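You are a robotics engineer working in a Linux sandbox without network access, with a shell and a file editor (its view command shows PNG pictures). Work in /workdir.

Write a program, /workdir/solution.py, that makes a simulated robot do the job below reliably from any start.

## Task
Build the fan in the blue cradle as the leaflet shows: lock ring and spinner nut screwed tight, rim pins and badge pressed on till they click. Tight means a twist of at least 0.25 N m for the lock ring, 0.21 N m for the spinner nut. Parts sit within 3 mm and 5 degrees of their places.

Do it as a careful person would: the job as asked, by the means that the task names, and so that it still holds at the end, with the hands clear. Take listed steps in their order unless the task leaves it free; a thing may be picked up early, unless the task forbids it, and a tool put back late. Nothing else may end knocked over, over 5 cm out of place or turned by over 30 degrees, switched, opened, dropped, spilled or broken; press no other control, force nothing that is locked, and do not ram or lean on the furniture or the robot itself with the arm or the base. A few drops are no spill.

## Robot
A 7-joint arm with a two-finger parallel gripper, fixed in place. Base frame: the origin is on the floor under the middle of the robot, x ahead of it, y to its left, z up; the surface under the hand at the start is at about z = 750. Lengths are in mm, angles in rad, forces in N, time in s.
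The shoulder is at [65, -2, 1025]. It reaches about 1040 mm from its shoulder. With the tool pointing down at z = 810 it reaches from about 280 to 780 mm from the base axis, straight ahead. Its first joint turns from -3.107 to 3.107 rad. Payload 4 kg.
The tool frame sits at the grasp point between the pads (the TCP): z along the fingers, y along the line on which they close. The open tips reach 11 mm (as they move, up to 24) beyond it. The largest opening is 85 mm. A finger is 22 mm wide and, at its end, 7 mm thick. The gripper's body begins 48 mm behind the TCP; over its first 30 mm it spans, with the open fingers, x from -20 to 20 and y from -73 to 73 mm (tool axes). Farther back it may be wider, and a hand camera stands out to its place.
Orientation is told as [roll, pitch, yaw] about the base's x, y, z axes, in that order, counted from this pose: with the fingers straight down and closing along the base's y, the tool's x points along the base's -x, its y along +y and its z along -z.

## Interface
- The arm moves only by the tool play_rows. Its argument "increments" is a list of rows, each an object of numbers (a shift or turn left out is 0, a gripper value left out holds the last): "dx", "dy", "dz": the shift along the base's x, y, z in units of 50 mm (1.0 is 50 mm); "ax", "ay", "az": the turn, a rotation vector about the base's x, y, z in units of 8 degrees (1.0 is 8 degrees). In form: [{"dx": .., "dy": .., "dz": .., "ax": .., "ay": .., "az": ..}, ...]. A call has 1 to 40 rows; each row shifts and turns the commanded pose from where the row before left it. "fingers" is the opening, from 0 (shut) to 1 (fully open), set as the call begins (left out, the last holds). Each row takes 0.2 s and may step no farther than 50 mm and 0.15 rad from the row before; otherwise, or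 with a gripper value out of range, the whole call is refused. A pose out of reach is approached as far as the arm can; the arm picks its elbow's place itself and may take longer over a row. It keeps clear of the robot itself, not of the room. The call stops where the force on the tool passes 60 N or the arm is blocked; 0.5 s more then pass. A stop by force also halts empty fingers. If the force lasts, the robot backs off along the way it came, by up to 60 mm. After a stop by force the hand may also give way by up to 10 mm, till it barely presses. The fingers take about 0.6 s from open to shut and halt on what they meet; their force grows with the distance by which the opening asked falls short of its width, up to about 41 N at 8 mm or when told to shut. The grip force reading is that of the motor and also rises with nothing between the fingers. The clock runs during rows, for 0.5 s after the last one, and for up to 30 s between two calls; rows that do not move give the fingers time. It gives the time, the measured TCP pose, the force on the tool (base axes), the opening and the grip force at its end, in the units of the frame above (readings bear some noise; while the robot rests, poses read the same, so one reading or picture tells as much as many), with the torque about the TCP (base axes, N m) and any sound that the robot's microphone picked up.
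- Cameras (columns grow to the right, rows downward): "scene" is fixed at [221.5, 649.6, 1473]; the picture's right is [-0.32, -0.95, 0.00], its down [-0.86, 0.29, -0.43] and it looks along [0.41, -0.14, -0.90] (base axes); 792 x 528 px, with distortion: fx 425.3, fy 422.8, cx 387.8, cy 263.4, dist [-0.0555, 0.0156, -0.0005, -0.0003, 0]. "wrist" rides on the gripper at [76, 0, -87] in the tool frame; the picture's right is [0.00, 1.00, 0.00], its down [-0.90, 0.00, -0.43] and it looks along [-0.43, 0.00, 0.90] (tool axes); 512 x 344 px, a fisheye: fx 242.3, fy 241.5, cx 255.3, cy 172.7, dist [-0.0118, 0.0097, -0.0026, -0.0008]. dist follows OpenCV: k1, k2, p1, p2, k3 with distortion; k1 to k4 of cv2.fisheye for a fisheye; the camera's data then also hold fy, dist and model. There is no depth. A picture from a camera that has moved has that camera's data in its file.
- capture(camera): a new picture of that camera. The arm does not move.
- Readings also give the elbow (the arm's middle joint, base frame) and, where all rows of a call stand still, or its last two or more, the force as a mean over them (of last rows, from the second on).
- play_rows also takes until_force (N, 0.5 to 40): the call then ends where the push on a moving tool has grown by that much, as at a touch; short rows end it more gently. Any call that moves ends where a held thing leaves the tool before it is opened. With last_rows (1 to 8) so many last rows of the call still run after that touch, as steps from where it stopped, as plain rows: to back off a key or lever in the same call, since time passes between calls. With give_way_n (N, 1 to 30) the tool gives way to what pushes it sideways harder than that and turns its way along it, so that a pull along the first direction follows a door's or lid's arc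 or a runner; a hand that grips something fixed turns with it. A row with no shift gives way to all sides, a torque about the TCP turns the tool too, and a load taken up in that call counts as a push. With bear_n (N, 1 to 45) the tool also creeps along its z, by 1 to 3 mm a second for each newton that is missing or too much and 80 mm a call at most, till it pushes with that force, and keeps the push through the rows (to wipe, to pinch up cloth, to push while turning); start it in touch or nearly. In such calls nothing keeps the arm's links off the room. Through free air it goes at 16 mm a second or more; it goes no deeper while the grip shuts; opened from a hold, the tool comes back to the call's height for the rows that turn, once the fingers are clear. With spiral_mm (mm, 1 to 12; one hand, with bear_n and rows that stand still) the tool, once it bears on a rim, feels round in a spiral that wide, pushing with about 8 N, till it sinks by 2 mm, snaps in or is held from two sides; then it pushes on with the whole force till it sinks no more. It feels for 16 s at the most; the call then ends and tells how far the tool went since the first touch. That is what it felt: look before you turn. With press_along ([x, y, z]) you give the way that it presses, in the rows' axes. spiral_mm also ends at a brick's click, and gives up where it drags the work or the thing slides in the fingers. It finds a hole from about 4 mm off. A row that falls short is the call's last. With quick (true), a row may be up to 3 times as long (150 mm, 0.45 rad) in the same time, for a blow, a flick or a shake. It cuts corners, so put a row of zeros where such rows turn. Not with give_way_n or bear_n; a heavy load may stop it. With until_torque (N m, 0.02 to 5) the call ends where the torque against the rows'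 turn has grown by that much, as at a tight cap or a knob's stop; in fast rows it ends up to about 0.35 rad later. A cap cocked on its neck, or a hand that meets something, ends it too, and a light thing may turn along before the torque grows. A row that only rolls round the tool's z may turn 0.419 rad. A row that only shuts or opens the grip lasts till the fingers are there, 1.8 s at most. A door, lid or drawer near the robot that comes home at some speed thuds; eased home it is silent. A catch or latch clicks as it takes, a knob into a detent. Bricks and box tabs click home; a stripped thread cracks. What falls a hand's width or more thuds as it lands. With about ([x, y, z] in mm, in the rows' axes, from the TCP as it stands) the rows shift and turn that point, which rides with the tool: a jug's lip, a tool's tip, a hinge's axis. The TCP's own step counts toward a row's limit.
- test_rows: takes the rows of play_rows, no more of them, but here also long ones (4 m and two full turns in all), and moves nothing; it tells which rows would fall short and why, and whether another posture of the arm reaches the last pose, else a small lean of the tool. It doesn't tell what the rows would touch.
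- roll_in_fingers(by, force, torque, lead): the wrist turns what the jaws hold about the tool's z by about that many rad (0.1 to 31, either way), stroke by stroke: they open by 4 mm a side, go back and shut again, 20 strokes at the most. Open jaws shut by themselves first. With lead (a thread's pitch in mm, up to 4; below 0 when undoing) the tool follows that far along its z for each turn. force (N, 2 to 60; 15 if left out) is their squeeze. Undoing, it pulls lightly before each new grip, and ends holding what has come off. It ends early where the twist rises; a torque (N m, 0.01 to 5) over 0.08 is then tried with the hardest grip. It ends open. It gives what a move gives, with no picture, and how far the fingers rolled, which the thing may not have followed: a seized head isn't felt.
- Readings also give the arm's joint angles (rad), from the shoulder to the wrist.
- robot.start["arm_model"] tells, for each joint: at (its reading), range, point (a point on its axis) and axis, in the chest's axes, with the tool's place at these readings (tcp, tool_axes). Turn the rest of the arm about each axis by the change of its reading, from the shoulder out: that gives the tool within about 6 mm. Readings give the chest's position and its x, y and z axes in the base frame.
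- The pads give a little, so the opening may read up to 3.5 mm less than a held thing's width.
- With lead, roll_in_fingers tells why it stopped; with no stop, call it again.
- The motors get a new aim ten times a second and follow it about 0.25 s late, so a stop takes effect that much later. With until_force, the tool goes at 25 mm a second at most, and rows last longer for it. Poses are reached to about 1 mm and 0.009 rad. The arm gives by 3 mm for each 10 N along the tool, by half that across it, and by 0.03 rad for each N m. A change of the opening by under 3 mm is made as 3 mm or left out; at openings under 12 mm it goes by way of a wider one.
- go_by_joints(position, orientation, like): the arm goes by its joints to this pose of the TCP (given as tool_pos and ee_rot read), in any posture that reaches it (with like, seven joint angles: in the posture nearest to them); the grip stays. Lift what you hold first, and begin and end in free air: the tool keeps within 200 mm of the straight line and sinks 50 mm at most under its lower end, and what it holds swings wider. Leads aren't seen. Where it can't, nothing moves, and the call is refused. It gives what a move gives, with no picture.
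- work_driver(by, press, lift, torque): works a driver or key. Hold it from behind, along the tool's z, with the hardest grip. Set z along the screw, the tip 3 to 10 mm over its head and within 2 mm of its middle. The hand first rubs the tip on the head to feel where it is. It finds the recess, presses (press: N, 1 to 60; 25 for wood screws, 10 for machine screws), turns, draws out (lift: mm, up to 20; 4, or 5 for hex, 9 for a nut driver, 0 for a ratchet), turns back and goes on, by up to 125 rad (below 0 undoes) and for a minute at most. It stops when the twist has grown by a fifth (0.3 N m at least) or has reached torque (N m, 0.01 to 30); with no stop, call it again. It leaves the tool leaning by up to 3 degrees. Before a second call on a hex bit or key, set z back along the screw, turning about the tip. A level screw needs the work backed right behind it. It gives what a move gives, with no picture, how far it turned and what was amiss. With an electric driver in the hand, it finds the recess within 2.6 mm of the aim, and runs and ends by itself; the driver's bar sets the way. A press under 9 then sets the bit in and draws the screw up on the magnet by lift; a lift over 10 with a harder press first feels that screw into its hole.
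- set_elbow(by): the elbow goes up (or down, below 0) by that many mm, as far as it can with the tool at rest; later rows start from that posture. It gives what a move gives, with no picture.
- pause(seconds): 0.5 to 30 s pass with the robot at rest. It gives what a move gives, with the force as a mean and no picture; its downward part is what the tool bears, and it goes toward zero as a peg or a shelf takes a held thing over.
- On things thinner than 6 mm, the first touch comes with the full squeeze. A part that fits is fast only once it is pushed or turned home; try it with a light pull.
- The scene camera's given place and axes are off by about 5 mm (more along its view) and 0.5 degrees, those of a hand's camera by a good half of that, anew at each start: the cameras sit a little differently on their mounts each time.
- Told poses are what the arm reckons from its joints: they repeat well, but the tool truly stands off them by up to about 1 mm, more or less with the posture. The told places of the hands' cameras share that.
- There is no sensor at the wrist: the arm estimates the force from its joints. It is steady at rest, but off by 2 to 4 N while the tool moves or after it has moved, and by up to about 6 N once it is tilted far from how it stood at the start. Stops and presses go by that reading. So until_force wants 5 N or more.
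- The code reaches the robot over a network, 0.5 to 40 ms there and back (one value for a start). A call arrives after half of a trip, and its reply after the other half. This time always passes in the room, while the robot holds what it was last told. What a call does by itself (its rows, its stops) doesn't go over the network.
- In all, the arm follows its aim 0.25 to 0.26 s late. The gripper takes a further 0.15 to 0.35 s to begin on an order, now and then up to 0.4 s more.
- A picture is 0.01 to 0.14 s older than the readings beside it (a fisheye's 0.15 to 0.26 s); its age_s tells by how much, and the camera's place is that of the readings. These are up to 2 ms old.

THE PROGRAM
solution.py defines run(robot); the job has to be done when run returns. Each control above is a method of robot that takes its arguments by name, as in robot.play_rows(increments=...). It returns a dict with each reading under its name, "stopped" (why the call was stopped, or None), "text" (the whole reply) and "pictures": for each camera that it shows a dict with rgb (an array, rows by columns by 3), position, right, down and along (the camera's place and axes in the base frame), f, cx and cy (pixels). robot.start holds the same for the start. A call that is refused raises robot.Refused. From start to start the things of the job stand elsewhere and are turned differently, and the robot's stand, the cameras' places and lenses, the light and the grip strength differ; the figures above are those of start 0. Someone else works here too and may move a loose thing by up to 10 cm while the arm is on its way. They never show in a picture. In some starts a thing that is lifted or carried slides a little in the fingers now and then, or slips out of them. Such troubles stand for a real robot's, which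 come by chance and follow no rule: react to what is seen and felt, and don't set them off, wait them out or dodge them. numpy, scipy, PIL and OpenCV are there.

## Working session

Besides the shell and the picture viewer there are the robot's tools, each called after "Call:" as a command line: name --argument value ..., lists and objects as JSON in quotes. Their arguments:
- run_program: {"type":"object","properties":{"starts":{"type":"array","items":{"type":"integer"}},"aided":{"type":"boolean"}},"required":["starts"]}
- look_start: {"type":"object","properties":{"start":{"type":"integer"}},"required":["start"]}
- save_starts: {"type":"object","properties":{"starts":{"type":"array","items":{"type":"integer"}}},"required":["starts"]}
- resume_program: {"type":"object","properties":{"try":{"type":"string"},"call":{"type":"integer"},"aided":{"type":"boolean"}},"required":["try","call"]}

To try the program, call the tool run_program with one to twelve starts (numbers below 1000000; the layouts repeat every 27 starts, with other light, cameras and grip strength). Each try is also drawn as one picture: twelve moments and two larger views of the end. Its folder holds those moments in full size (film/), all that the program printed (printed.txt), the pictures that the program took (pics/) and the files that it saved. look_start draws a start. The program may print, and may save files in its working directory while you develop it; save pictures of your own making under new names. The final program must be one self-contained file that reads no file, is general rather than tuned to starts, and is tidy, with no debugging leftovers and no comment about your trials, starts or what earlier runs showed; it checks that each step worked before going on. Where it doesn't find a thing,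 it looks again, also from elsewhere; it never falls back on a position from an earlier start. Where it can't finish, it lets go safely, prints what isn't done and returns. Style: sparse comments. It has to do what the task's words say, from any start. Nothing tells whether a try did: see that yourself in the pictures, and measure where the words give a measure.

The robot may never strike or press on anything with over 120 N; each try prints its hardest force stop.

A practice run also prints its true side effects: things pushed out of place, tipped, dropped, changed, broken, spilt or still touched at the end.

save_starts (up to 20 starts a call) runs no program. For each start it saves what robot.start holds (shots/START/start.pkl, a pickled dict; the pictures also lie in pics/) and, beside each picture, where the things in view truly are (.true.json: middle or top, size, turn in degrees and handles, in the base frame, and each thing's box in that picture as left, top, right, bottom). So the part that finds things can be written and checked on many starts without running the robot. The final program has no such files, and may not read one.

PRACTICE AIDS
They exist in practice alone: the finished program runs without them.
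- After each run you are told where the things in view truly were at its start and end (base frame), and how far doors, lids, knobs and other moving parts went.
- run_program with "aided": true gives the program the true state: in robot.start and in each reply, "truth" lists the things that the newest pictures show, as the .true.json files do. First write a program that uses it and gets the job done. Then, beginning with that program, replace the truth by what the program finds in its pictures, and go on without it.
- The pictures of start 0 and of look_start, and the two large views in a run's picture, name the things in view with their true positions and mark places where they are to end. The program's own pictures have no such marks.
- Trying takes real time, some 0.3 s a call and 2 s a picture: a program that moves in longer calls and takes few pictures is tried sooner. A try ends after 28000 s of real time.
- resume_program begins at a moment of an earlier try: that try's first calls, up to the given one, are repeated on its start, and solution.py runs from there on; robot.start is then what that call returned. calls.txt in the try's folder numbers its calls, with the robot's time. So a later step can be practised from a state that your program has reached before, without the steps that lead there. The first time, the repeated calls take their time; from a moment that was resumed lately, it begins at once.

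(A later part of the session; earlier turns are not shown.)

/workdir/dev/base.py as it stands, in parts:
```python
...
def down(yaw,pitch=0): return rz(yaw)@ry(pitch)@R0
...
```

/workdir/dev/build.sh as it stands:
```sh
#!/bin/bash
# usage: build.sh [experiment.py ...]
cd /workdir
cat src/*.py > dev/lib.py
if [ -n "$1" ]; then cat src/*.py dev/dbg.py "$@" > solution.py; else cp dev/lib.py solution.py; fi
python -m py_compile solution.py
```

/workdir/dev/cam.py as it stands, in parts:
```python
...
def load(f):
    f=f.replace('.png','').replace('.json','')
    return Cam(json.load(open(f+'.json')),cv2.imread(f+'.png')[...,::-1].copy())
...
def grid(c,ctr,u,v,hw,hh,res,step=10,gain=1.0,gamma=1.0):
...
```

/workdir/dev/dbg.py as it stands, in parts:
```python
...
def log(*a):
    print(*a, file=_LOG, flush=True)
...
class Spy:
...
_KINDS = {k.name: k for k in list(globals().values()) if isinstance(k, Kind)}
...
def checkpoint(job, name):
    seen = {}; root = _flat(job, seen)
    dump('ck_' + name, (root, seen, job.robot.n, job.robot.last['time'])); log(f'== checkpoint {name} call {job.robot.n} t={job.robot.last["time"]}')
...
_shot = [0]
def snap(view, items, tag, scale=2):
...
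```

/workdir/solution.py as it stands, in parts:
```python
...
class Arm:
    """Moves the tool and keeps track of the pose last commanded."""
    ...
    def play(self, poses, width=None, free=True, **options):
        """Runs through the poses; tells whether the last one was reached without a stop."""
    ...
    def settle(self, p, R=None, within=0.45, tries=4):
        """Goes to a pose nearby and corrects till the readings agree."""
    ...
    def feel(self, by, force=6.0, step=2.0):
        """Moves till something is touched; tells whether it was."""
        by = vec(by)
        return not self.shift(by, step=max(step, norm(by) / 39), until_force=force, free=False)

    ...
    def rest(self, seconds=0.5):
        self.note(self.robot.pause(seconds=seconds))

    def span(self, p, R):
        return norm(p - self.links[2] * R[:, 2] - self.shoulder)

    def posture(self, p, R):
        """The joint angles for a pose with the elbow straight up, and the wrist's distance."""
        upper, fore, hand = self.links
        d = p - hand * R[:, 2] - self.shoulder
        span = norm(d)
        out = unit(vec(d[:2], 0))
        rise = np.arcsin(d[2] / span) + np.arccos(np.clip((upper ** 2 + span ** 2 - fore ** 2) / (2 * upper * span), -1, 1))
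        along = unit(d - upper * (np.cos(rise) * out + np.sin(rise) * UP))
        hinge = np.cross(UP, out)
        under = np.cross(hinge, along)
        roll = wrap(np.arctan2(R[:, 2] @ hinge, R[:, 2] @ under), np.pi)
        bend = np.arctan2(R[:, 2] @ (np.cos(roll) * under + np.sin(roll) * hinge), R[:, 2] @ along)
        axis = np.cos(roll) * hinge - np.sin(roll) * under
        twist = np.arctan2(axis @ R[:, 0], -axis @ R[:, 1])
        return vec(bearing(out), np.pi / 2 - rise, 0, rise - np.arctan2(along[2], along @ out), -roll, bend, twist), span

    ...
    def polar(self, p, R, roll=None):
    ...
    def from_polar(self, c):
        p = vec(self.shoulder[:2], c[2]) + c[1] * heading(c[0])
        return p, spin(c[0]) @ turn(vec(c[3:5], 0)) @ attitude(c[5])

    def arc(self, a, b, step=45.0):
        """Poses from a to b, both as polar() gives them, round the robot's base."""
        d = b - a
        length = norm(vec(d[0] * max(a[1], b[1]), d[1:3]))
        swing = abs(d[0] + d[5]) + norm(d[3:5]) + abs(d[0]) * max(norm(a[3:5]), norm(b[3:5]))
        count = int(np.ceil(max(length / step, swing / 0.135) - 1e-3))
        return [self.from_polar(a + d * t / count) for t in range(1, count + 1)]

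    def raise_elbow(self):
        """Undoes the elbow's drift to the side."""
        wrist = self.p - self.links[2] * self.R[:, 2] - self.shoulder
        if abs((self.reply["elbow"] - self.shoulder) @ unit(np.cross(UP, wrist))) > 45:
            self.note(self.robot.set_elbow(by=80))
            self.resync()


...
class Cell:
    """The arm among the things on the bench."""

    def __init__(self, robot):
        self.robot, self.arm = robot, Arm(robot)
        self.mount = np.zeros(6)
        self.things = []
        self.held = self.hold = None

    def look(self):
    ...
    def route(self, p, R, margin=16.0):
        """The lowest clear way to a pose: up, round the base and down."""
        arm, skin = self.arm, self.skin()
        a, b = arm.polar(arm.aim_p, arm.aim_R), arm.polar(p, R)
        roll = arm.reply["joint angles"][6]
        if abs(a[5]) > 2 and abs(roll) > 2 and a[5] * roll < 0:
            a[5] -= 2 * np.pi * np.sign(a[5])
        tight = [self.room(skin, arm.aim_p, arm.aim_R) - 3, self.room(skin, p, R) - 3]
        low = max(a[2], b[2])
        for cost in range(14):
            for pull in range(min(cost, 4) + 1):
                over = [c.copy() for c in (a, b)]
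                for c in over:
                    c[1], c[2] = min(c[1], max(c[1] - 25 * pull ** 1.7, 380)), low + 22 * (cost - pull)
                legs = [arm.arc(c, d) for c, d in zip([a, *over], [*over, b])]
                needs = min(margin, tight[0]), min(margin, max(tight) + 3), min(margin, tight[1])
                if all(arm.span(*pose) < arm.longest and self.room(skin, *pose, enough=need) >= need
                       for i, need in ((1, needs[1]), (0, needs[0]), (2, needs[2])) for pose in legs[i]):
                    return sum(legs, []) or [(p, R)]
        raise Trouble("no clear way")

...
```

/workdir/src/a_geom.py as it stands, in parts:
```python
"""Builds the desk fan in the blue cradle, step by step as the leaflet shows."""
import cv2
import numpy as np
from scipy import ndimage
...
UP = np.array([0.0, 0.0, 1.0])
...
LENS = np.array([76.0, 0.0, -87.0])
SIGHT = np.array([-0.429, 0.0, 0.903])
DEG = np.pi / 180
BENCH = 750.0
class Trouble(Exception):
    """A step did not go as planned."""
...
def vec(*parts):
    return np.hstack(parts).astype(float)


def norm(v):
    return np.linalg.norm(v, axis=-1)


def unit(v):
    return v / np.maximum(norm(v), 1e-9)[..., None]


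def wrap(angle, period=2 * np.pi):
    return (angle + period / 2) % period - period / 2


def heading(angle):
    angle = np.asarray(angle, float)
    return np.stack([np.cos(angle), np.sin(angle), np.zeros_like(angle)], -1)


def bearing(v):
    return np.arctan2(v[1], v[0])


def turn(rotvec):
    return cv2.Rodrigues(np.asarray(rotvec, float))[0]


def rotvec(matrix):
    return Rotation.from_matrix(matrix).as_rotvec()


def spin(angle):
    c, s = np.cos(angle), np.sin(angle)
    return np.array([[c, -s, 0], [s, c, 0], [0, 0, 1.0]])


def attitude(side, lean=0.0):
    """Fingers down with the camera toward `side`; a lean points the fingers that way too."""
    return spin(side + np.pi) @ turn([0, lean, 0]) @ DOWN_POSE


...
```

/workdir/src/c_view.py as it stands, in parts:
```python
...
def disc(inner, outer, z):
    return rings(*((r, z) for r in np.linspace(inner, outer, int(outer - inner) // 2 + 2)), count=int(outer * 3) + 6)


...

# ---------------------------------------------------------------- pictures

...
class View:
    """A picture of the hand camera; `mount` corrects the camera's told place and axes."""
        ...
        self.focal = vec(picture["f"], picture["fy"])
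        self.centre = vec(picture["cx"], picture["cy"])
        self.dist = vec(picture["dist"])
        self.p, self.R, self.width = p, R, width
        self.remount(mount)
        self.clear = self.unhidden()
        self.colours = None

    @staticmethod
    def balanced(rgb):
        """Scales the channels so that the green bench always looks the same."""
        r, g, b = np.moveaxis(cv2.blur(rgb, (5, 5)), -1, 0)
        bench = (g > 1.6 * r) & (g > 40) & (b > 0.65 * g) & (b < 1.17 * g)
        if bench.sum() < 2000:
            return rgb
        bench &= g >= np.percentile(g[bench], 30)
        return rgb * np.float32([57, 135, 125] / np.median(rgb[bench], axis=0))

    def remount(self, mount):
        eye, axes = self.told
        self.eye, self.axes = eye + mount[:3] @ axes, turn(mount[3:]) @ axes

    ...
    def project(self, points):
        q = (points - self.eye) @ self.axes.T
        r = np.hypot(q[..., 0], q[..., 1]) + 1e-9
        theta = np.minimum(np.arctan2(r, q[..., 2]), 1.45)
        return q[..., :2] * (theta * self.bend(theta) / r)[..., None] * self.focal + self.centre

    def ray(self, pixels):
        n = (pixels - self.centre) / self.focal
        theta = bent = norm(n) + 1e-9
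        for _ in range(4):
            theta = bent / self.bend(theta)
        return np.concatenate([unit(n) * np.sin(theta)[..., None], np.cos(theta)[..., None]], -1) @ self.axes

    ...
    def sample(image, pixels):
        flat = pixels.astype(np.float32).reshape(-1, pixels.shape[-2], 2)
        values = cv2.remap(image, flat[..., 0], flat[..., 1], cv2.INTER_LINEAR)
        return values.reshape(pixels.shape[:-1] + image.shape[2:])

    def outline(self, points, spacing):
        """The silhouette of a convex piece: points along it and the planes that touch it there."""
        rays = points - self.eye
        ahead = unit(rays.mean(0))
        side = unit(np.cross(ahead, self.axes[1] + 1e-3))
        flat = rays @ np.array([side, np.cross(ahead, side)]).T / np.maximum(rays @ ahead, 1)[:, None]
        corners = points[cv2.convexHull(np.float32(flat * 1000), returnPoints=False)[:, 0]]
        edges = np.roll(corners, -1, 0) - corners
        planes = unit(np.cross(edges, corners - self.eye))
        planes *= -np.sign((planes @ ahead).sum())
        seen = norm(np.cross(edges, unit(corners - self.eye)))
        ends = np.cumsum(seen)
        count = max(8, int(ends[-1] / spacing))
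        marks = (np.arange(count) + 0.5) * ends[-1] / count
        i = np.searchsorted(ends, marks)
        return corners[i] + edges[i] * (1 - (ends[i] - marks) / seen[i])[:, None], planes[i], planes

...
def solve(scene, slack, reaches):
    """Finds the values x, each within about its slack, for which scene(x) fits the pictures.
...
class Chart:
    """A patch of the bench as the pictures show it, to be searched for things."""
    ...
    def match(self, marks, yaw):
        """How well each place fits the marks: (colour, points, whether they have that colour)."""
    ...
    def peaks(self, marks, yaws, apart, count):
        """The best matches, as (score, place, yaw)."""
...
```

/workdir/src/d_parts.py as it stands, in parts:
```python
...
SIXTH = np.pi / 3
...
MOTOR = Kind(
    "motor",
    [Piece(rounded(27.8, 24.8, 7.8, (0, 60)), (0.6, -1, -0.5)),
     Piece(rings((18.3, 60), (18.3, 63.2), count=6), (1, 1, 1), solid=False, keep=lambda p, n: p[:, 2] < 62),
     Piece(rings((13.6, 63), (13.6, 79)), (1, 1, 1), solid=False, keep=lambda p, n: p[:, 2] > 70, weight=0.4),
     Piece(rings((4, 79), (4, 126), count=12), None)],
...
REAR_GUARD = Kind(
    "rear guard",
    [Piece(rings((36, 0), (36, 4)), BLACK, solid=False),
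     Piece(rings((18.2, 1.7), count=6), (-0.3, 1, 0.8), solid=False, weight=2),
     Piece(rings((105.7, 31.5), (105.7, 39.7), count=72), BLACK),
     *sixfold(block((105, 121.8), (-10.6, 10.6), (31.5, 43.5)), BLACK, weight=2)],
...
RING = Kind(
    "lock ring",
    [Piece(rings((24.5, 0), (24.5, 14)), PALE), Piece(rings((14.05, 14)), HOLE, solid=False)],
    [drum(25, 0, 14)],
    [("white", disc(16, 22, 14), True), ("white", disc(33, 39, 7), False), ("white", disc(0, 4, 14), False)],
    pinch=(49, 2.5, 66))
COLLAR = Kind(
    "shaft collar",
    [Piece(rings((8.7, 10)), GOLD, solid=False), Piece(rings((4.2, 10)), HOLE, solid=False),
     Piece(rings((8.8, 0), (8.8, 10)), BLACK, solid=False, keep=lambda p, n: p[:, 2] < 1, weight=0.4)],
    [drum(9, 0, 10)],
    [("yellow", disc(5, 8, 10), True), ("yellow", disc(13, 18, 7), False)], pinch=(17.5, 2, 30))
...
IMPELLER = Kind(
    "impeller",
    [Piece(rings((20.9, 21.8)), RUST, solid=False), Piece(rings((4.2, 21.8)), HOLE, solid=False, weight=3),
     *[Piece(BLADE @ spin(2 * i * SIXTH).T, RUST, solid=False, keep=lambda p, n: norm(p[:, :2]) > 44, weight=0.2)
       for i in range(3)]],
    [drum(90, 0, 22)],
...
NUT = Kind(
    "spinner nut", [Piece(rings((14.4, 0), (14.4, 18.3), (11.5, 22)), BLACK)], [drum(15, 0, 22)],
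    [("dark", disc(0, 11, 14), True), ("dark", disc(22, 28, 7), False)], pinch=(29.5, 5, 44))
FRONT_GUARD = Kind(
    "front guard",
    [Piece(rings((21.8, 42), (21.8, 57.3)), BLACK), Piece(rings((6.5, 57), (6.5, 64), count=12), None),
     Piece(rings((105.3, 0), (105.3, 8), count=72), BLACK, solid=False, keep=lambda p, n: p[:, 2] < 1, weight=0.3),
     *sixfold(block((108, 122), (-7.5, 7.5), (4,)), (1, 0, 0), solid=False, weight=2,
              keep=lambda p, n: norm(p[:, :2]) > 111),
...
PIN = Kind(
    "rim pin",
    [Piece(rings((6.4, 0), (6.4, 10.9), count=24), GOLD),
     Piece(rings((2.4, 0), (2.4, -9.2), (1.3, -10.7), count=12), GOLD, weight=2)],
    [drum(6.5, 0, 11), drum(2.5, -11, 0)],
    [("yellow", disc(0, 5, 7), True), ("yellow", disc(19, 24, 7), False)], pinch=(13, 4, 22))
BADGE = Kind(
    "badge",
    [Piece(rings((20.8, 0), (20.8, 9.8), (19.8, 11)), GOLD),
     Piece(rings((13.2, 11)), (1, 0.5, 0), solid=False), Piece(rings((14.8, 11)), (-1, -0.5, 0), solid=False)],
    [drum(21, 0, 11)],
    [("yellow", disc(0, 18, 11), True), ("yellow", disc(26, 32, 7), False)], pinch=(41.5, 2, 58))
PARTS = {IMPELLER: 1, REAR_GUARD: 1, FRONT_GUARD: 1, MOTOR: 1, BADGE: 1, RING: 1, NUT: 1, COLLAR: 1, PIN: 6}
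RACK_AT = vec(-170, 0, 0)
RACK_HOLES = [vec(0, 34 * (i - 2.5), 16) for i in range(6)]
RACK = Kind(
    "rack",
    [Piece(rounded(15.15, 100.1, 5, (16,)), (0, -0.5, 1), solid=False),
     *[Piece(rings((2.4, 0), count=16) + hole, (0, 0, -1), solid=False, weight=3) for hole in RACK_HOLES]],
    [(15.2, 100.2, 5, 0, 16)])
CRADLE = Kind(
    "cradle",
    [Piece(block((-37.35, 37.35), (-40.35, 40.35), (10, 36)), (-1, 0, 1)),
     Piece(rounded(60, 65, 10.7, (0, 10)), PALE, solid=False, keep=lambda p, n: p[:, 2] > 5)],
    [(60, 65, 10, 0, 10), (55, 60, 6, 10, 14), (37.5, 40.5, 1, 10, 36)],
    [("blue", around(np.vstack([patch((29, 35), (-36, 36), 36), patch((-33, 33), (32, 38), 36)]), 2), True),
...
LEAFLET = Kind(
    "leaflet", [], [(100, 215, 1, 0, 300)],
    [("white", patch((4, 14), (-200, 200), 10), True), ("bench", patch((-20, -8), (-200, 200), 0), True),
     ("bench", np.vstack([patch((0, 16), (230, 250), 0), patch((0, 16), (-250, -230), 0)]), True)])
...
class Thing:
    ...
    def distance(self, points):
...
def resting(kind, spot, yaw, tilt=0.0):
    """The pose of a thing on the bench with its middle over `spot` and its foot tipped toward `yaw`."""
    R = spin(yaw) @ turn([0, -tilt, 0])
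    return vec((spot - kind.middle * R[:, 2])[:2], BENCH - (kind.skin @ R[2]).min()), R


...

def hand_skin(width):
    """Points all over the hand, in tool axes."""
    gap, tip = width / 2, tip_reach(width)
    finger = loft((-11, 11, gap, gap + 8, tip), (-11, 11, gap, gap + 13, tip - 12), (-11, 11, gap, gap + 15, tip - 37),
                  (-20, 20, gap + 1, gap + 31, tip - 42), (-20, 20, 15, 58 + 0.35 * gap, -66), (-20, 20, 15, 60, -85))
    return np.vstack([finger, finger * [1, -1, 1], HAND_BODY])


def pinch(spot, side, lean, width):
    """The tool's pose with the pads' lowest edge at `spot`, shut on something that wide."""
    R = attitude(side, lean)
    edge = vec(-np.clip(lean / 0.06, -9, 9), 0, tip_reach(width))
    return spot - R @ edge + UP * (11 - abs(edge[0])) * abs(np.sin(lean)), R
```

```bash
cd /workdir && cat > src/e_cell.py <<'E'


# ---------------------------------------------------------------- getting about and finding things

HOVER = 40.0


def tool_for(hold, p, R):
    """The tool's pose that brings a thing held like `hold` to p, R."""
    tool = R @ hold[1].T
    return p - tool @ hold[0], tool


class Cell:
    """The arm among the things on the bench."""

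    def __init__(self, robot):
        self.robot, self.arm = robot, Arm(robot)
        self.mount = np.zeros(6)
        self.things, self.spots = [], []
        self.cradle = self.rack = self.held = self.hold = None

    def all(self, kind):
        return [thing for thing in self.things if thing.kind is kind]

    def held_pose(self):
        return self.arm.p + self.arm.R @ self.hold[0], self.arm.R @ self.hold[1]

    def room(self, points, ignore=(), enough=30.0, extra=()):
        """The gap between the points and the things, if it is less than enough."""
        gap = enough
        for thing in (*self.things, *extra):
            if thing is not self.held and thing not in ignore:
                near = norm(points - thing.p) < np.hypot(thing.kind.radius, thing.kind.height) + max(gap, 0)
                if near.any():
                    gap = min(gap, thing.distance(points[near]).min())
        return gap

    def route(self, p, R, margin=16.0):
        """The lowest clear way to a pose: up, round the base and down."""
        arm = self.arm
        skin = hand_skin(self.held.kind.width if self.held else arm.opening)
        if self.held:
            skin = np.vstack([skin, self.held.kind.skin @ self.hold[1].T + self.hold[0]])

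        def room(q, Q):
            points = skin @ Q.T + q
            return min(self.room(points, enough=margin + 3), points[:, 2].min() - BENCH)

        a, b = arm.polar(arm.aim_p, arm.aim_R, arm.reply["joint angles"][6]), arm.polar(p, R)
        leaving, arriving = (min(margin, room(*pose) - 3) for pose in ((arm.aim_p, arm.aim_R), (p, R)))
        across = min(margin, max(leaving, arriving) + 6) if norm(p - arm.aim_p) < 60 else margin
        for cost in range(16):
            for pull in range(min(cost, 4) + 1):
                over = [c.copy() for c in (a, b)]
                for c in over:
                    c[1], c[2] = min(c[1], max(c[1] - 25 * pull ** 1.7, 380)), max(a[2], b[2]) + 22 * (cost - pull)
                legs = [arm.arc(c, d) for c, d in zip([a, *over], [*over, b])]
                if all(arm.span(*pose) < arm.longest and room(*pose) >= need
                       for i, need in ((1, across), (0, leaving), (2, arriving)) for pose in legs[i]):
                    return sum(legs, []) or [(p, R)]
        raise Trouble("no clear way")

    def travel(self, p, R):
        arm = self.arm
        for _ in range(3):
            arm.play(self.route(p, R))
            if arm.reply["stopped"]:
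                raise Trouble(f"stopped on the way: {arm.reply['stopped']}")
            arm.raise_elbow()
            if norm(arm.p - p) < 4 and norm(rotvec(arm.R @ R.T)) < 0.04:
                return
        raise Trouble("a pose was not reached")

    def look(self):
        arm = self.arm
        arm.rest()
        return View(self.robot.capture(camera="wrist")["pictures"]["wrist"], self.mount, arm.p, arm.R, arm.width)

    def look_down(self, target, height, side):
        """A picture from over a place, or from as near to that as the arm gets with ease."""
        inward = unit(vec((self.arm.shoulder - target)[:2], 0))
        for back in range(0, 500, 25):
            for lean in (25 * DEG, 12 * DEG, 40 * DEG):
                R = attitude(side, lean)
                p = target + back * inward + height * UP - R @ LENS
                if self.arm.ease(p, R) > 0.3 and self.room(hand_skin(85) @ R.T + p) > 25:
                    self.travel(p, R)
                    return self.look()
        raise Trouble("no place to look from")

    def overviews(self, shift=0.0):
        cradle = self.cradle
        self.arm.grip(85)
        return [self.look_down(cradle.p + cradle.R @ vec(shift, v + shift, 0), 400, cradle.yaw) for v in (350, 0, -350)]

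    def chart(self, views, pitch=2.5):
        return Chart(views, self.cradle.p + 60 * self.cradle.R[:, 0], self.cradle.yaw, (340, 620), pitch)

    def find_cradle(self):
        arm, views = self.arm, []
        start = bearing(arm.p - arm.shoulder)
        for step in (-15, -45, -75, 15, -105, 45, -135):
            self.travel(*arm.from_polar(vec(start + step * DEG, 330, 1080, 0, -0.44, 0)))
            views.append(self.look())
            found = Chart(views, arm.shoulder, 0, (750, 750), 5).peaks(CRADLE.marks, CRADLE.turns, 60, 1)
            if found and found[0][0] > (0.45 if len(views) < 3 else 0.2):
                return Thing(CRADLE, found[0][1], spin(found[0][2]))
        raise Trouble("the cradle was not found")

    def find_leaflet(self, views):
        chart = self.chart(views, 5)
        found = chart.peaks(LEAFLET.marks, self.cradle.yaw + np.arange(-42, 43, 3) * DEG, 100, 1)
        if found and found[0][0] > 0.4:
            _, edge, yaw = found[0]
            R = spin(yaw) @ turn([0, 26 * DEG, 0])
            self.things = [thing for thing in self.things if thing.kind is not LEAFLET]
            self.things.append(Thing(LEAFLET, edge + 96 * R[:, 0], R))

    def calibrate(self, overview):
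        """Measures the cradle and the camera's mounting from pictures all round."""
        seed, views = self.cradle, [overview]
        middle = seed.p + seed.R @ vec(-72, 0, 165)
        outward = bearing(middle - self.arm.shoulder)
        stands = [(middle, outward + a * DEG, 0) for a in (-140, -47, 47, 140)]
        stands += [(middle + s * 90 * seed.R[:, 1], seed.yaw + s * 70 * DEG, 20 * DEG) for s in (1, -1)]
        for p, side, lean in stands:
            if self.arm.ease(p, attitude(side, lean)) > 0:
                self.travel(p, attitude(side, lean))
                views.append(self.look())

        def scene(x):
            p, R = seed.p + x[6:9], spin(seed.yaw + x[9])
            for view in views:
                view.remount(x[:6])
            return [(view, kind.pieces, q, R) for view in views for kind, q in ((CRADLE, p), (RACK, p + R @ RACK_AT))]

        x, quality = solve(scene, [4, 4, 5, 0.01, 0.01, 0.01, 10, 10, 0, 0.1], (12, 10, 8, 6, 4, 3, 2, 2))
        if quality < 0.65:
            raise Trouble("the cradle could not be measured")
        self.mount = x[:6]
        self.cradle, self.rack = (Thing(kind, *item[2:]) for kind, item in zip((CRADLE, RACK), scene(x)))
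        self.things = self.all(LEAFLET) + [self.cradle, self.rack]
        return views[1:]

    def search(self, chart, kind, count, but=None):
        """The likeliest things of a kind on a chart, leaving out what is known already, except `but`."""
        found = []
        for score, spot, yaw in chart.peaks(kind.marks, kind.turns, max(11, kind.radius), 2 * count + 10):
            middle = (spot + UP * max(kind.middle, 6))[None]
            others = [thing for thing in self.things if thing.loose and thing is not but or thing.kind is LEAFLET]
            views = sorted((view for view in chart.views if view.sees(middle)), key=lambda view: norm(view.eye - spot))
            if score > 0.3 and views and all(thing.distance(middle)[0] > 0 for thing in others):
                quality, thing = recognise(views[:4], kind, spot, yaw)
                found.append((score * quality, thing))
        kept = []
        for worth, thing in sorted(found, key=lambda item: -item[0]):
            if worth > 0.33 and all(norm(thing.middle - other.middle) > 9 for other in kept):
                kept.append(thing)
        return kept[:count]

    def survey(self):
        """Finds the cradle, the leaflet, all parts and the places where parts may be put down."""
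        self.things = []
        self.cradle = self.find_cradle()
        views = self.overviews()
        self.find_leaflet(views)
        for _, spot, yaw in self.chart(views).peaks(CRADLE.marks, self.cradle.yaw + np.arange(-6, 7) * DEG, 60, 1):
            self.cradle = Thing(CRADLE, spot, spin(yaw))
        views += self.calibrate(views[1])
        for shift in (-70, 70, None):
            for view in views:
                view.remount(self.mount)
            chart = self.chart(views)
            for kind, count in PARTS.items():
                if len(self.all(kind)) < count:
                    self.things += self.search(chart, kind, count - len(self.all(kind)))
            if shift is None or all(len(self.all(kind)) == count for kind, count in PARTS.items()):
                break
            views = self.overviews(shift)
        self.find_leaflet(views[:3])
        bare = chart.match([("bench", disc(0, 30, 0), True)], 0)[::10, ::10].ravel() > 0.75
        spots = chart.grid[::10, ::10].reshape(-1, 3)
        for thing in self.things:
            bare |= thing.loose & (norm(spots - thing.p) < thing.kind.radius + 15)
        local = (spots - self.cradle.p) @ self.cradle.R
        self.spots = spots[bare & (local[:, 0] > RACK_AT[0] - 15) & (np.abs(local[:, 1]) < 470)]

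    def locate(self, thing):
        """Measures a loose thing from where the hand stands; tells whether it was still there."""
        quality, seen = recognise([self.look()], thing.kind, thing.middle, thing.yaw)
        others = [other for other in self.all(thing.kind) if other is not thing]
        if quality < 0.5 or any(norm(other.middle - seen.middle) < 9 for other in others):
            return False
        thing.p, thing.R = seen.p, seen.R
        return True

    def seek(self, thing):
        """Finds a thing again: near its last place first, then on the whole bench."""
        self.arm.grip(85)
        place = vec(thing.p[:2], BENCH)
        outward = bearing(place - self.arm.shoulder)
        for shift in (None, 0, -70, 70):
            if shift is None:
                views = [self.look_down(place, 320, outward + a) for a in (-0.6, 0.6)]
                chart = Chart(views, place, 0, (150 + thing.kind.radius,) * 2)
            else:
                chart = self.chart(self.overviews(shift))
            for seen in self.search(chart, thing.kind, 1, thing):
                thing.p, thing.R = seen.p, seen.R
                return
        raise Trouble(f"the {thing.kind.name} is not to be found")
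E
cat > src/f_hands.py <<'E'


# ---------------------------------------------------------------- taking and putting down

SIDES = np.arange(0, 360, 15) * DEG
STANDING_LEAN = 55 * DEG


class Grip:
    """A way to take a thing; `hold` is the thing's pose in the tool's axes once the fingers have shut."""

    def __init__(self, thing, spot, side, lean=0.0, cost=0.0):
        self.p, self.R = pinch(spot, side, lean, thing.kind.width)
        self.hold = (thing.p - self.p) @ self.R, self.R.T @ thing.R
        self.cost = cost


def grips(thing, leans=(0,)):
    """Grips on an upright thing, the hand leaning by so many degrees."""
    kind, spot = thing.kind, thing.p + UP * thing.kind.level
    if kind is REAR_GUARD:
        return [Grip(thing, spot + 102.7 * heading(a), a + s * np.pi / 2)
                for a in thing.yaw + (np.arange(6) + 0.5) * SIXTH for s in (1, -1)]
    if kind is IMPELLER:
        between = [(136 + 0.3 * lean, max(0, 7 - lean / 3.4), lean) for lean in leans if lean < 30] + [(316, -7, 0)]
        return [Grip(thing, spot + off * heading(side), side, lean * DEG, lean / 20) for a, off, lean in between
                for side in thing.yaw + (a + np.array([0, 120, 240])) * DEG]
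    offsets = (0, 5, -5) if kind is PIN else (0,)
    return [Grip(thing, spot + off * heading(side), side, lean * DEG, abs(lean) / 20 + abs(off) / 50)
            for side in SIDES for lean in leans for off in offsets]


def standing_grip(pin):
    """The grip from behind with which a lying pin can be stood on its stem."""
    if abs(pin.tilt - np.pi / 2) > 8 * DEG:
        return []
    return [Grip(pin, vec((pin.p + 6.8 * pin.R[:, 2])[:2], BENCH + 1.5), pin.yaw, STANDING_LEAN)]


def rough_grips(thing):
    """Grips that are good enough to take a thing elsewhere."""
    if thing.kind is not PIN:
        return grips(thing, (0, 12, 24, 36, 48))
    found, on_head = [], thing.tilt > 150 * DEG
    for side in thing.yaw + SIDES:
        skew = wrap(side - thing.yaw, np.pi)
        squared = Thing(PIN, *resting(PIN, thing.middle, side + np.pi if on_head else thing.yaw + skew, thing.tilt))
        for off, lean in ((0, 0), (4, 0), (-4, 0), (8, 0), (-8, 0), (0, 15), (0, 30), (0, -15)):
            if on_head and not lean or not on_head and abs(skew) < 46 * DEG:
                spot = vec((thing.middle + off * heading(side))[:2], BENCH + (3.5 if on_head else 1.5))
                found.append(Grip(squared, spot, side, lean * DEG, abs(off) / 30 + abs(lean) / 40 + abs(skew) * (not on_head)))
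    return found


class Handler(Cell):
    """Picks things up and puts them down."""

    def comfort(self, p, R, opening, ignore, extra=(), lifts=(0, HOVER / 2, HOVER)):
        """From 0 (impossible) to 2: how easily the hand gets down to a pose and away again."""
        ease = min(self.arm.ease(p + h * UP, R) for h in (lifts[0], lifts[-1]))
        if ease <= 0:
            return 0.0
        points = hand_skin(opening) @ R.T + p
        gap = 12.0 if points[:, 2].min() > BENCH - 3 else 0.0
        for h in lifts:
            gap = self.room(points + h * UP, ignore, gap, extra)
            if gap < 0.8:
                return 0.0
        return min(1.0, 2 * ease) * (1 + np.sqrt(gap / 12)) - 0.03 * min(1.0, 2 * ease) * abs(self.arm.polar(p, R)[5])

    def ranked(self, thing, options, extra=()):
        """The possible grips with their worth, best first."""
        rated = [(self.comfort(grip.p, grip.R, thing.kind.opening, [thing], extra), grip) for grip in options]
        rated = [(worth - grip.cost - 0.05 * norm(rotvec(grip.R @ self.arm.R.T)), grip) for worth, grip in rated if worth]
        return sorted(rated, key=lambda item: -item[0])

    def plan(self, thing, options, goals, ignore=(), lifts=(0, HOVER)):
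        """The best grip and goal that go together, or None."""
        best, chosen = -np.inf, None
        for worth, grip in self.ranked(thing, options):
            if worth + 1.9 < best + 0.25:
                break
            for goal in goals:
                there = self.comfort(*tool_for(grip.hold, *goal), thing.kind.opening, [thing, *ignore], lifts=lifts)
                if there and worth + there > best:
                    best, chosen = worth + there, (grip, goal)
        return chosen

    def plan_move(self, thing, good_grips, extra=()):
        """A grip and a free place where the thing can then be taken with one of good_grips, or None."""
        kind, options = thing.kind, self.ranked(thing, rough_grips(thing))[:8]
        tilt = min(thing.tilt, np.pi / 2 + np.pi / 2 - STANDING_LEAN)
        reach = norm((self.spots - self.arm.shoulder)[:, :2])
        spots = self.spots[(reach > 300) & (reach < 660)]
        others = [other for other in (*self.things, *extra) if other is not thing]
        gaps = np.min([other.distance(spots + h * UP) for other in others for h in (5, 35)], 0) - kind.radius
        costs = norm(spots - thing.p) / 300 - np.minimum(gaps, 45) / 25
        for enough in (1.75, 1.3, 0.5) if options else ():
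            for spot in [spots[i] for i in np.argsort(costs) if gaps[i] > 18][:70]:
                for yaw in thing.yaw + np.array(sorted(wrap(SIDES[::2]), key=abs)):
                    there = Thing(kind, *resting(kind, spot, yaw, np.pi / 2 * (kind is PIN)))
                    if not any(self.comfort(g.p, g.R, kind.opening, [thing], extra) > enough for g in good_grips(there)):
                        if len(kind.turns) == 1 and kind is not PIN:
                            break
                        continue
                    goal = resting(kind, spot, yaw, tilt)
                    for _, grip in options:
                        if self.comfort(*tool_for(grip.hold, *goal), kind.opening, [thing]) > enough - 0.2:
                            return grip, goal
        return None

    def holding(self):
        return abs(self.arm.width - self.held.kind.width + 0.5) < 3.5

    def take(self, thing, planner):
        """Looks at a thing and lifts it with the grip that the planner gives; gives the planner's goal."""
        arm, measured = self.arm, False
        for _ in range(6):
            plan = planner()
            if plan is None:
                return None
            grip, goal = plan
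            if measured and norm(grip.p + HOVER * UP - arm.p) < 12 and norm(rotvec(grip.R @ arm.R.T)) < 0.3:
                break
            arm.grip(thing.kind.opening)
            self.travel(grip.p + HOVER * UP, grip.R)
            measured = not thing.loose or self.locate(thing)
            if not measured:
                self.seek(thing)
        else:
            raise Trouble(f"the {thing.kind.name} could not be measured")
        arm.settle(grip.p + 22 * UP, grip.R)
        if arm.feel(grip.p - arm.p, 7, 3) and arm.p[2] > grip.p[2] + 2:
            raise Trouble(f"something is in the way at the {thing.kind.name}")
        arm.settle(grip.p, grip.R)
        arm.grip(0)
        self.held, self.hold = thing, (grip.hold[0] + (grip.p - arm.p) @ grip.R * [1, 0, 1], grip.hold[1])
        if self.holding():
            arm.shift(HOVER * UP, step=14)
        if not self.holding():
            raise Trouble(f"the {thing.kind.name} was not gripped")
        return goal

    def release(self, up=HOVER):
        thing = self.held
        thing.p, thing.R = self.held_pose()
        self.arm.grip(thing.kind.opening)
        self.held = None
        self.arm.shift(up * UP, step=14)

    def put_down(self, p, R):
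        thing = self.held
        self.travel(*tool_for(self.hold, p + 25 * UP, R))
        self.arm.settle(*tool_for(self.hold, p + 8 * UP, R))
        self.arm.feel(-12 * UP, 5, 1.2)
        self.release()
        thing.p, thing.R = resting(thing.kind, thing.middle, thing.yaw, np.pi / 2 * (thing.kind is PIN))
        thing.loose = True

    def move(self, thing, good_grips, extra=()):
        goal = self.take(thing, lambda: self.plan_move(thing, good_grips, extra))
        if goal:
            self.put_down(*goal)
        return goal is not None

    def fetch(self, thing, good_grips, goals, **options):
        """Takes a thing so that it can go to one of the goals, moving it first if need be."""
        for _ in range(4):
            goal = self.take(thing, lambda: self.plan(thing, good_grips(thing), goals, **options))
            if goal:
                return goal
            if not thing.loose or not self.move(thing, good_grips):
                break
        raise Trouble(f"the {thing.kind.name} cannot be reached")

    def check_hold(self, slack):
        """Measures how the held thing sits in the fingers; tells whether it was seen there."""
        arm = self.arm
        p, R, quality = fit([self.look()], self.held.kind.pieces, *self.held_pose(), slack, axes=arm.R)
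        if quality > 0.45:
            self.hold = (p - arm.p) @ arm.R, arm.R.T @ R
        return quality > 0.45
E
cat > src/g_job.py <<'E'


# ---------------------------------------------------------------- the job

ANY_WAY = [spin(a) for a in SIDES[::2]]


class Job(Handler):

    def one(self, kind):
        if not self.all(kind):
            raise Trouble(f"the {kind.name} was not found")
        return self.all(kind)[0]

    def rack_pin(self, pin):
        arm, rack = self.arm, self.rack
        holes = [hole for hole in (rack.p + rack.R @ h for h in RACK_HOLES)
                 if all(other.loose or norm(other.p - hole) > 5 for other in self.all(PIN))]
        hole, R = self.fetch(pin, standing_grip, [(hole + 6 * UP, spin(a)) for hole in holes for a in SIDES], ignore=[rack])
        hole = hole - 6 * UP
        if not self.check_hold((2, 0.3, 2, 0.02, 0.1, 0.03)):
            raise Trouble("the pin sits badly in the fingers")
        self.travel(*tool_for(self.hold, hole + 45 * UP, R))
        for h in (45, 14):
            arm.settle(*tool_for(self.hold, hole + h * UP, R))
            self.probe_rack(hole)
        arm.settle(*tool_for(self.hold, hole + 13 * UP, R), within=0.3)
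        arm.feel(-7.5 * UP, 5, 1)
        self.release()
        pin.p, pin.R, pin.loose = hole, R, False
        self.probe_rack(hole, pin)
E
python - <<'E'
s=open('/workdir/src/c_view.py').read()
s=s.replace('''    def outline(self, points, spacing):''','''    def sees(self, points):
        return self.sample(self.clear, self.project(points)[None]).min() > 0.9

    def outline(self, points, spacing):''')
a=s.index('    def ray(self, pixels):'); b=s.index('    @staticmethod\n    def sample')
s=s[:a]+s[b:]
open('/workdir/src/c_view.py','w').write(s)
s=open('/workdir/src/d_parts.py').read()
s=s.replace('def hand_skin(width):','@functools.lru_cache(maxsize=None)\ndef hand_skin(width):')
open('/workdir/src/d_parts.py','w').write(s)
s=open('/workdir/src/a_geom.py').read()
s=s.replace('import cv2\n','import functools\n\nimport cv2\n').replace('SIGHT = np.array([-0.429, 0.0, 0.903])\n','')
open('/workdir/src/a_geom.py','w').write(s)
E
cat > dev/spy2.py <<'E'
TRUE = {'fan motor': MOTOR, 'dished rear guard': REAR_GUARD, 'shaft collar': COLLAR, 'small impeller': IMPELLER, 'small front guard': FRONT_GUARD,
        'lock ring': RING, 'spinner nut': NUT, 'centre badge': BADGE, 'rim pin': PIN, 'leaflet': LEAFLET}
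_J = [None]
def rel(p): c = _J[0].cradle; return ((p - c.p) @ c.R).round(1) if c else p
def _show(x):
    if isinstance(x, Thing): return f'{x.kind.name}@{rel(x.p)}y{x.yaw / DEG:.0f}t{x.tilt / DEG:.0f}'
    if isinstance(x, Kind): return x.name
    if isinstance(x, Grip): return f'grip(side {bearing(x.R[:, 0]) / DEG:.0f} lean {np.arccos(-x.R[2, 2].clip(-1, 1)) / DEG:.0f} cost {x.cost:.1f})'
    if isinstance(x, (tuple, list)): return '(' + ' '.join(filter(None, map(_show, x[:8]))) + ')' if len(x) < 14 else ''
    if isinstance(x, np.ndarray): return str(rel(x) if x.shape == (3,) and x[2] > 700 else x) if x.ndim == 1 else ''
    if isinstance(x, (float, np.floating)): return f'{x:.2f}'
    return str(x) if isinstance(x, (str, int, bool, np.bool_)) or x is None else ''
def trace(cls, *names):
    for name in names:
        def wrap_(f, name=name):
            def g(self, *a, **k):
                _J[0] = self; t = _time.process_time(); args = _show(a)
                try: r = f(self, *a, **k)
                except Trouble as e:
                    log(f'{name}{args} TROUBLE {e}'); raise
                log(f'{name}{args} -> {_show(r)} [{_time.process_time() - t:.1f}s]'); return r
            return g
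        if hasattr(cls, name): setattr(cls, name, wrap_(getattr(cls, name)))
trace(Job, 'find_cradle', 'search', 'seek', 'plan', 'plan_move', 'put_down', 'fetch', 'recover')
_recognise, _fit = recognise, fit
def recognise(views, kind, spot, yaw):
    q, t = _recognise(views, kind, spot, yaw)
    if len(views) == 1 and norm(views[0].eye - spot) < 280:
        log(f'  seen {_show(t)} q{q:.2f} moved {(t.middle - spot)[:2]}'); snap(views[0], [(kind.pieces, t.p, t.R)], kind.name)
    return q, t
def fit(views, pieces, p, R, slack, *a, **k):
    p2, R2, q = _fit(views, pieces, p, R, slack, *a, **k)
    name = [n for n, kd in _KINDS.items() if kd.pieces and any(x is y for x in pieces for y in kd.pieces)]
    ax = k.get('axes', _J[0].cradle.R)
    log(f'  fit {name[0] if name else ""} at {rel(p2)} d{(p2 - p) @ ax} r{rotvec(R2 @ R.T) @ ax / DEG} q{q:.2f} -> s{_shot[0] + 1}'); snap(views[0], [(pieces, p2, R2)], 'fit ' + (name[0] if name else ''))
    return p2, R2, q
def truth_near(job, p, r=30):
    for t in job.robot.truth or []:
        if norm(vec(t['centre']) - p) < r: log('   TRUTH', t['name'], rel(vec(t['centre'])), t['yaw'], t['tilt'], t['foot_top_z'])
E
cat > dev/x7.py <<'E'
def probe_rack(self, hole, pin=None):
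    v = self.look(); rack = self.rack
    fit([v], RACK.pieces, rack.p, rack.R, [2, 2, 2, 0, 0, 0], (3, 2, 2))
    if pin: fit([v], PIN.pieces, pin.p, pin.R, [1, 1, 3, 0, 0, 0]); truth_near(self, hole)
    else: fit([v], PIN.pieces, *self.held_pose(), [2, .3, 2, .02, .1, .03], axes=self.arm.R)
Job.probe_rack = probe_rack
def run(robot):
    job = Job(Spy(robot))
    job.survey(); log('mount', job.mount * [1, 1, 1, 1e3, 1e3, 1e3], 'spots', len(job.spots), _show(job.all(LEAFLET)))
    checkpoint(job, 'survey')
    for pin in sorted(job.all(PIN), key=lambda t: -t.tilt)[:3]:
        try: job.rack_pin(pin)
        except Trouble as e:
            log('TROUBLE', e)
            if job.held: break
E
dev/build.sh dev/spy2.py dev/x7.py
cat > dev/t15.py <<'E'
import sys,pickle,json,os; os.chdir('/tmp'); sys.path.insert(0,'/workdir')
import solution as S
from solution import *
class Rb:
    Refused=Exception
    def __init__(s,n): s.start=pickle.load(open(f'/workdir/shots/{n}/start.pkl','rb'))
lay=pickle.load(open('/workdir/dev/lay.pkl','rb'))
def world(s):
    job=Job(Rb(s)); C,a=lay[s]; a=45*round(a/45)*DEG; C=vec(C,BENCH)
    job.cradle=Thing(CRADLE,C,spin(a)); job.rack=Thing(RACK,C+spin(a)@RACK_AT,spin(a)); job.things=[job.cradle,job.rack]
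    R=spin(a)@turn([0,26*DEG,0]); job.things.append(Thing(LEAFLET,C+spin(a)@vec(205,-120,0)+96*R[:,0],R))
    for t in json.load(open(f'/workdir/shots/{s}/pics/000_scene.true.json'))['things']:
        k=TRUE[t['name']]; y=t['yaw']*DEG; c=vec(t['centre'])
        if k is LEAFLET: continue
        if k is IMPELLER: c=c+spin(y)@vec(-6.3,4.6,0)
        if k is PIN:
            if 100<t['tilt']<150: y+=2.6
            c=c-5.5*heading(y)*np.sin(t['tilt']*DEG)
        job.things.append(Thing(k,*resting(k,c,y,t['tilt']*DEG*(k is PIN))))
    g=np.array([C+spin(a)@vec(u,v,0) for u in range(-180,300,25) for v in range(-450,451,25)]); job.spots=g
    S._J[0]=job
    return job
if __name__=='__main__':
  import time
  for s in [int(x) for x in sys.argv[1:]] or [x for x in range(27) if x in lay]:
    job=world(s); out=''; t0=time.time(); rack=job.rack
    holes=[rack.p+rack.R@h for h in RACK_HOLES]; todo=job.all(PIN)
    for rnd in range(3):
      for pin in list(todo):
        for k in range(2):
            pl=job.plan(pin,standing_grip(pin),[(h+6*UP,spin(a)) for h in holes for a in SIDES],ignore=[rack])
            if pl:
                pin.p,pin.R,pin.loose=pl[1][0]-6*UP,pl[1][1],False; holes=[h for h in holes if norm(h-pin.p)>1]; todo.remove(pin); out+='R'; break
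            pl=job.plan_move(pin,standing_grip)
            if not pl: out+='x'; break
            out+='m'; t=Thing(PIN,*pl[1]); pin.p,pin.R=resting(PIN,t.middle,t.yaw,np.pi/2)
    print(s,out,[rel(p.p).tolist() for p in todo],round(time.time()-t0))
E
python dev/t15.py
```

```text
0 mRmRmRmRmRR [] 2
1 mRmRmRmRmRR [] 2
2 mRmRmRmRmRmR [] 2
3 mRRmRRmRmR [] 1
4 mRxmRmRmRmRxx [[-149.9, -7.8, 6.5]] 2
5 mRmRmRmRmRmR [] 2
6 mRRRmRxmRxx [[-39.6, 62.9, 10.5]] 1
8 mRmRRRRmR [] 1
9 mRmRmRmRmRmR [] 2
10 mRmRxRmRmRmR [] 6
11 mRmRmRmRmRmR [] 2
12 mRRmRmRmRmR [] 2
13 mRmRmRmRmRmR [] 2
14 mRmRRRxRxx [[187.0, 38.0, 6.5]] 1
15 mRmRmRmRmRmR [] 2
16 mRmRmRmRmRmR [] 2
17 mRmRmRmRmRmR [] 2
18 mRmRmRmRmRmR [] 2
19 mRmRmRmRRmR [] 2
20 mRmRRmRmRmR [] 2
21 mRmRmRmRmRmR [] 2
22 mRmRmRmRmRmR [] 2
23 mRmRmRmRmRR [] 2
24 mRmRmRRmRmR [] 2
25 mRmRmRmRRmR [] 2
26 xmRmRmRmRmRxx [[-7.0, -59.0, 10.8]] 2
```

Call:
run_program --starts '[21]' --aided true

```text
start 21: the program ran to its end; ended at 276 s after 207 calls; force stops 0; side effects: sf pin5 is still touched; picture: runs/020_start21/film.png
truly, at the start (base frame, mm): fan motor middle [298.0, 346.0, 813.0], turned 19.0 degrees; dished rear guard middle [118.0, 551.0, 772.0], turned -43.0 degrees; shaft collar middle [904.0, 226.0, 755.0], turned 165.0 degrees; small impeller middle [387.0, 646.0, 761.0], turned -51.0 degrees; small front guard middle [617.0, 38.0, 782.0], turned 89.0 degrees; lock ring middle [519.0, 516.0, 757.0], turned 34.0 degrees; spinner nut middle [457.0, 244.0, 761.0], turned 122.0 degrees; centre badge middle [402.0, 825.0, 755.0], turned -35.0 degrees; rim pin middle [562.0, 411.0, 756.0], turned 81.0 degrees; rim pin middle [469.0, 357.0, 760.0], turned -46.0 degrees; rim pin middle [417.0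, 215.0, 756.0], turned -61.0 degrees; rim pin middle [172.0, 354.0, 756.0], turned 83.0 degrees; rim pin middle [259.0, 428.0, 756.0], turned -21.0 degrees; rim pin middle [453.0, 182.0, 756.0], turned -54.0 degrees
truly, at the end (base frame, mm): fan motor middle [298.0, 346.0, 813.0], turned 19.0 degrees; dished rear guard middle [118.0, 551.0, 772.0], turned -43.0 degrees; shaft collar middle [904.0, 226.0, 755.0], turned 165.0 degrees; small impeller middle [387.0, 646.0, 761.0], turned -51.0 degrees; small front guard middle [617.0, 38.0, 782.0], turned 89.0 degrees; lock ring middle [519.0, 516.0, 757.0], turned 34.0 degrees; spinner nut middle [457.0, 244.0, 761.0], turned 122.0 degrees; centre badge middle [402.0, 825.0, 755.0], turned -35.0 degrees; rim pin middle [350.0, 216.0, 766.0], turned 0.0 degrees; rim pin middle [324.0, 238.0, 768.0], turned 60.0 degrees; rim pin middle [417.0, 215.0, 756.0], turned -61.0 degrees; rim pin middle [172.0, 354.0, 756.0], turned 83.0 degrees; rim pin middle [229.0, 334.0, 810.0], turned 149.0 degrees; rim pin middle [453.0, 182.0, 756.0], turned -54.0 degrees
```

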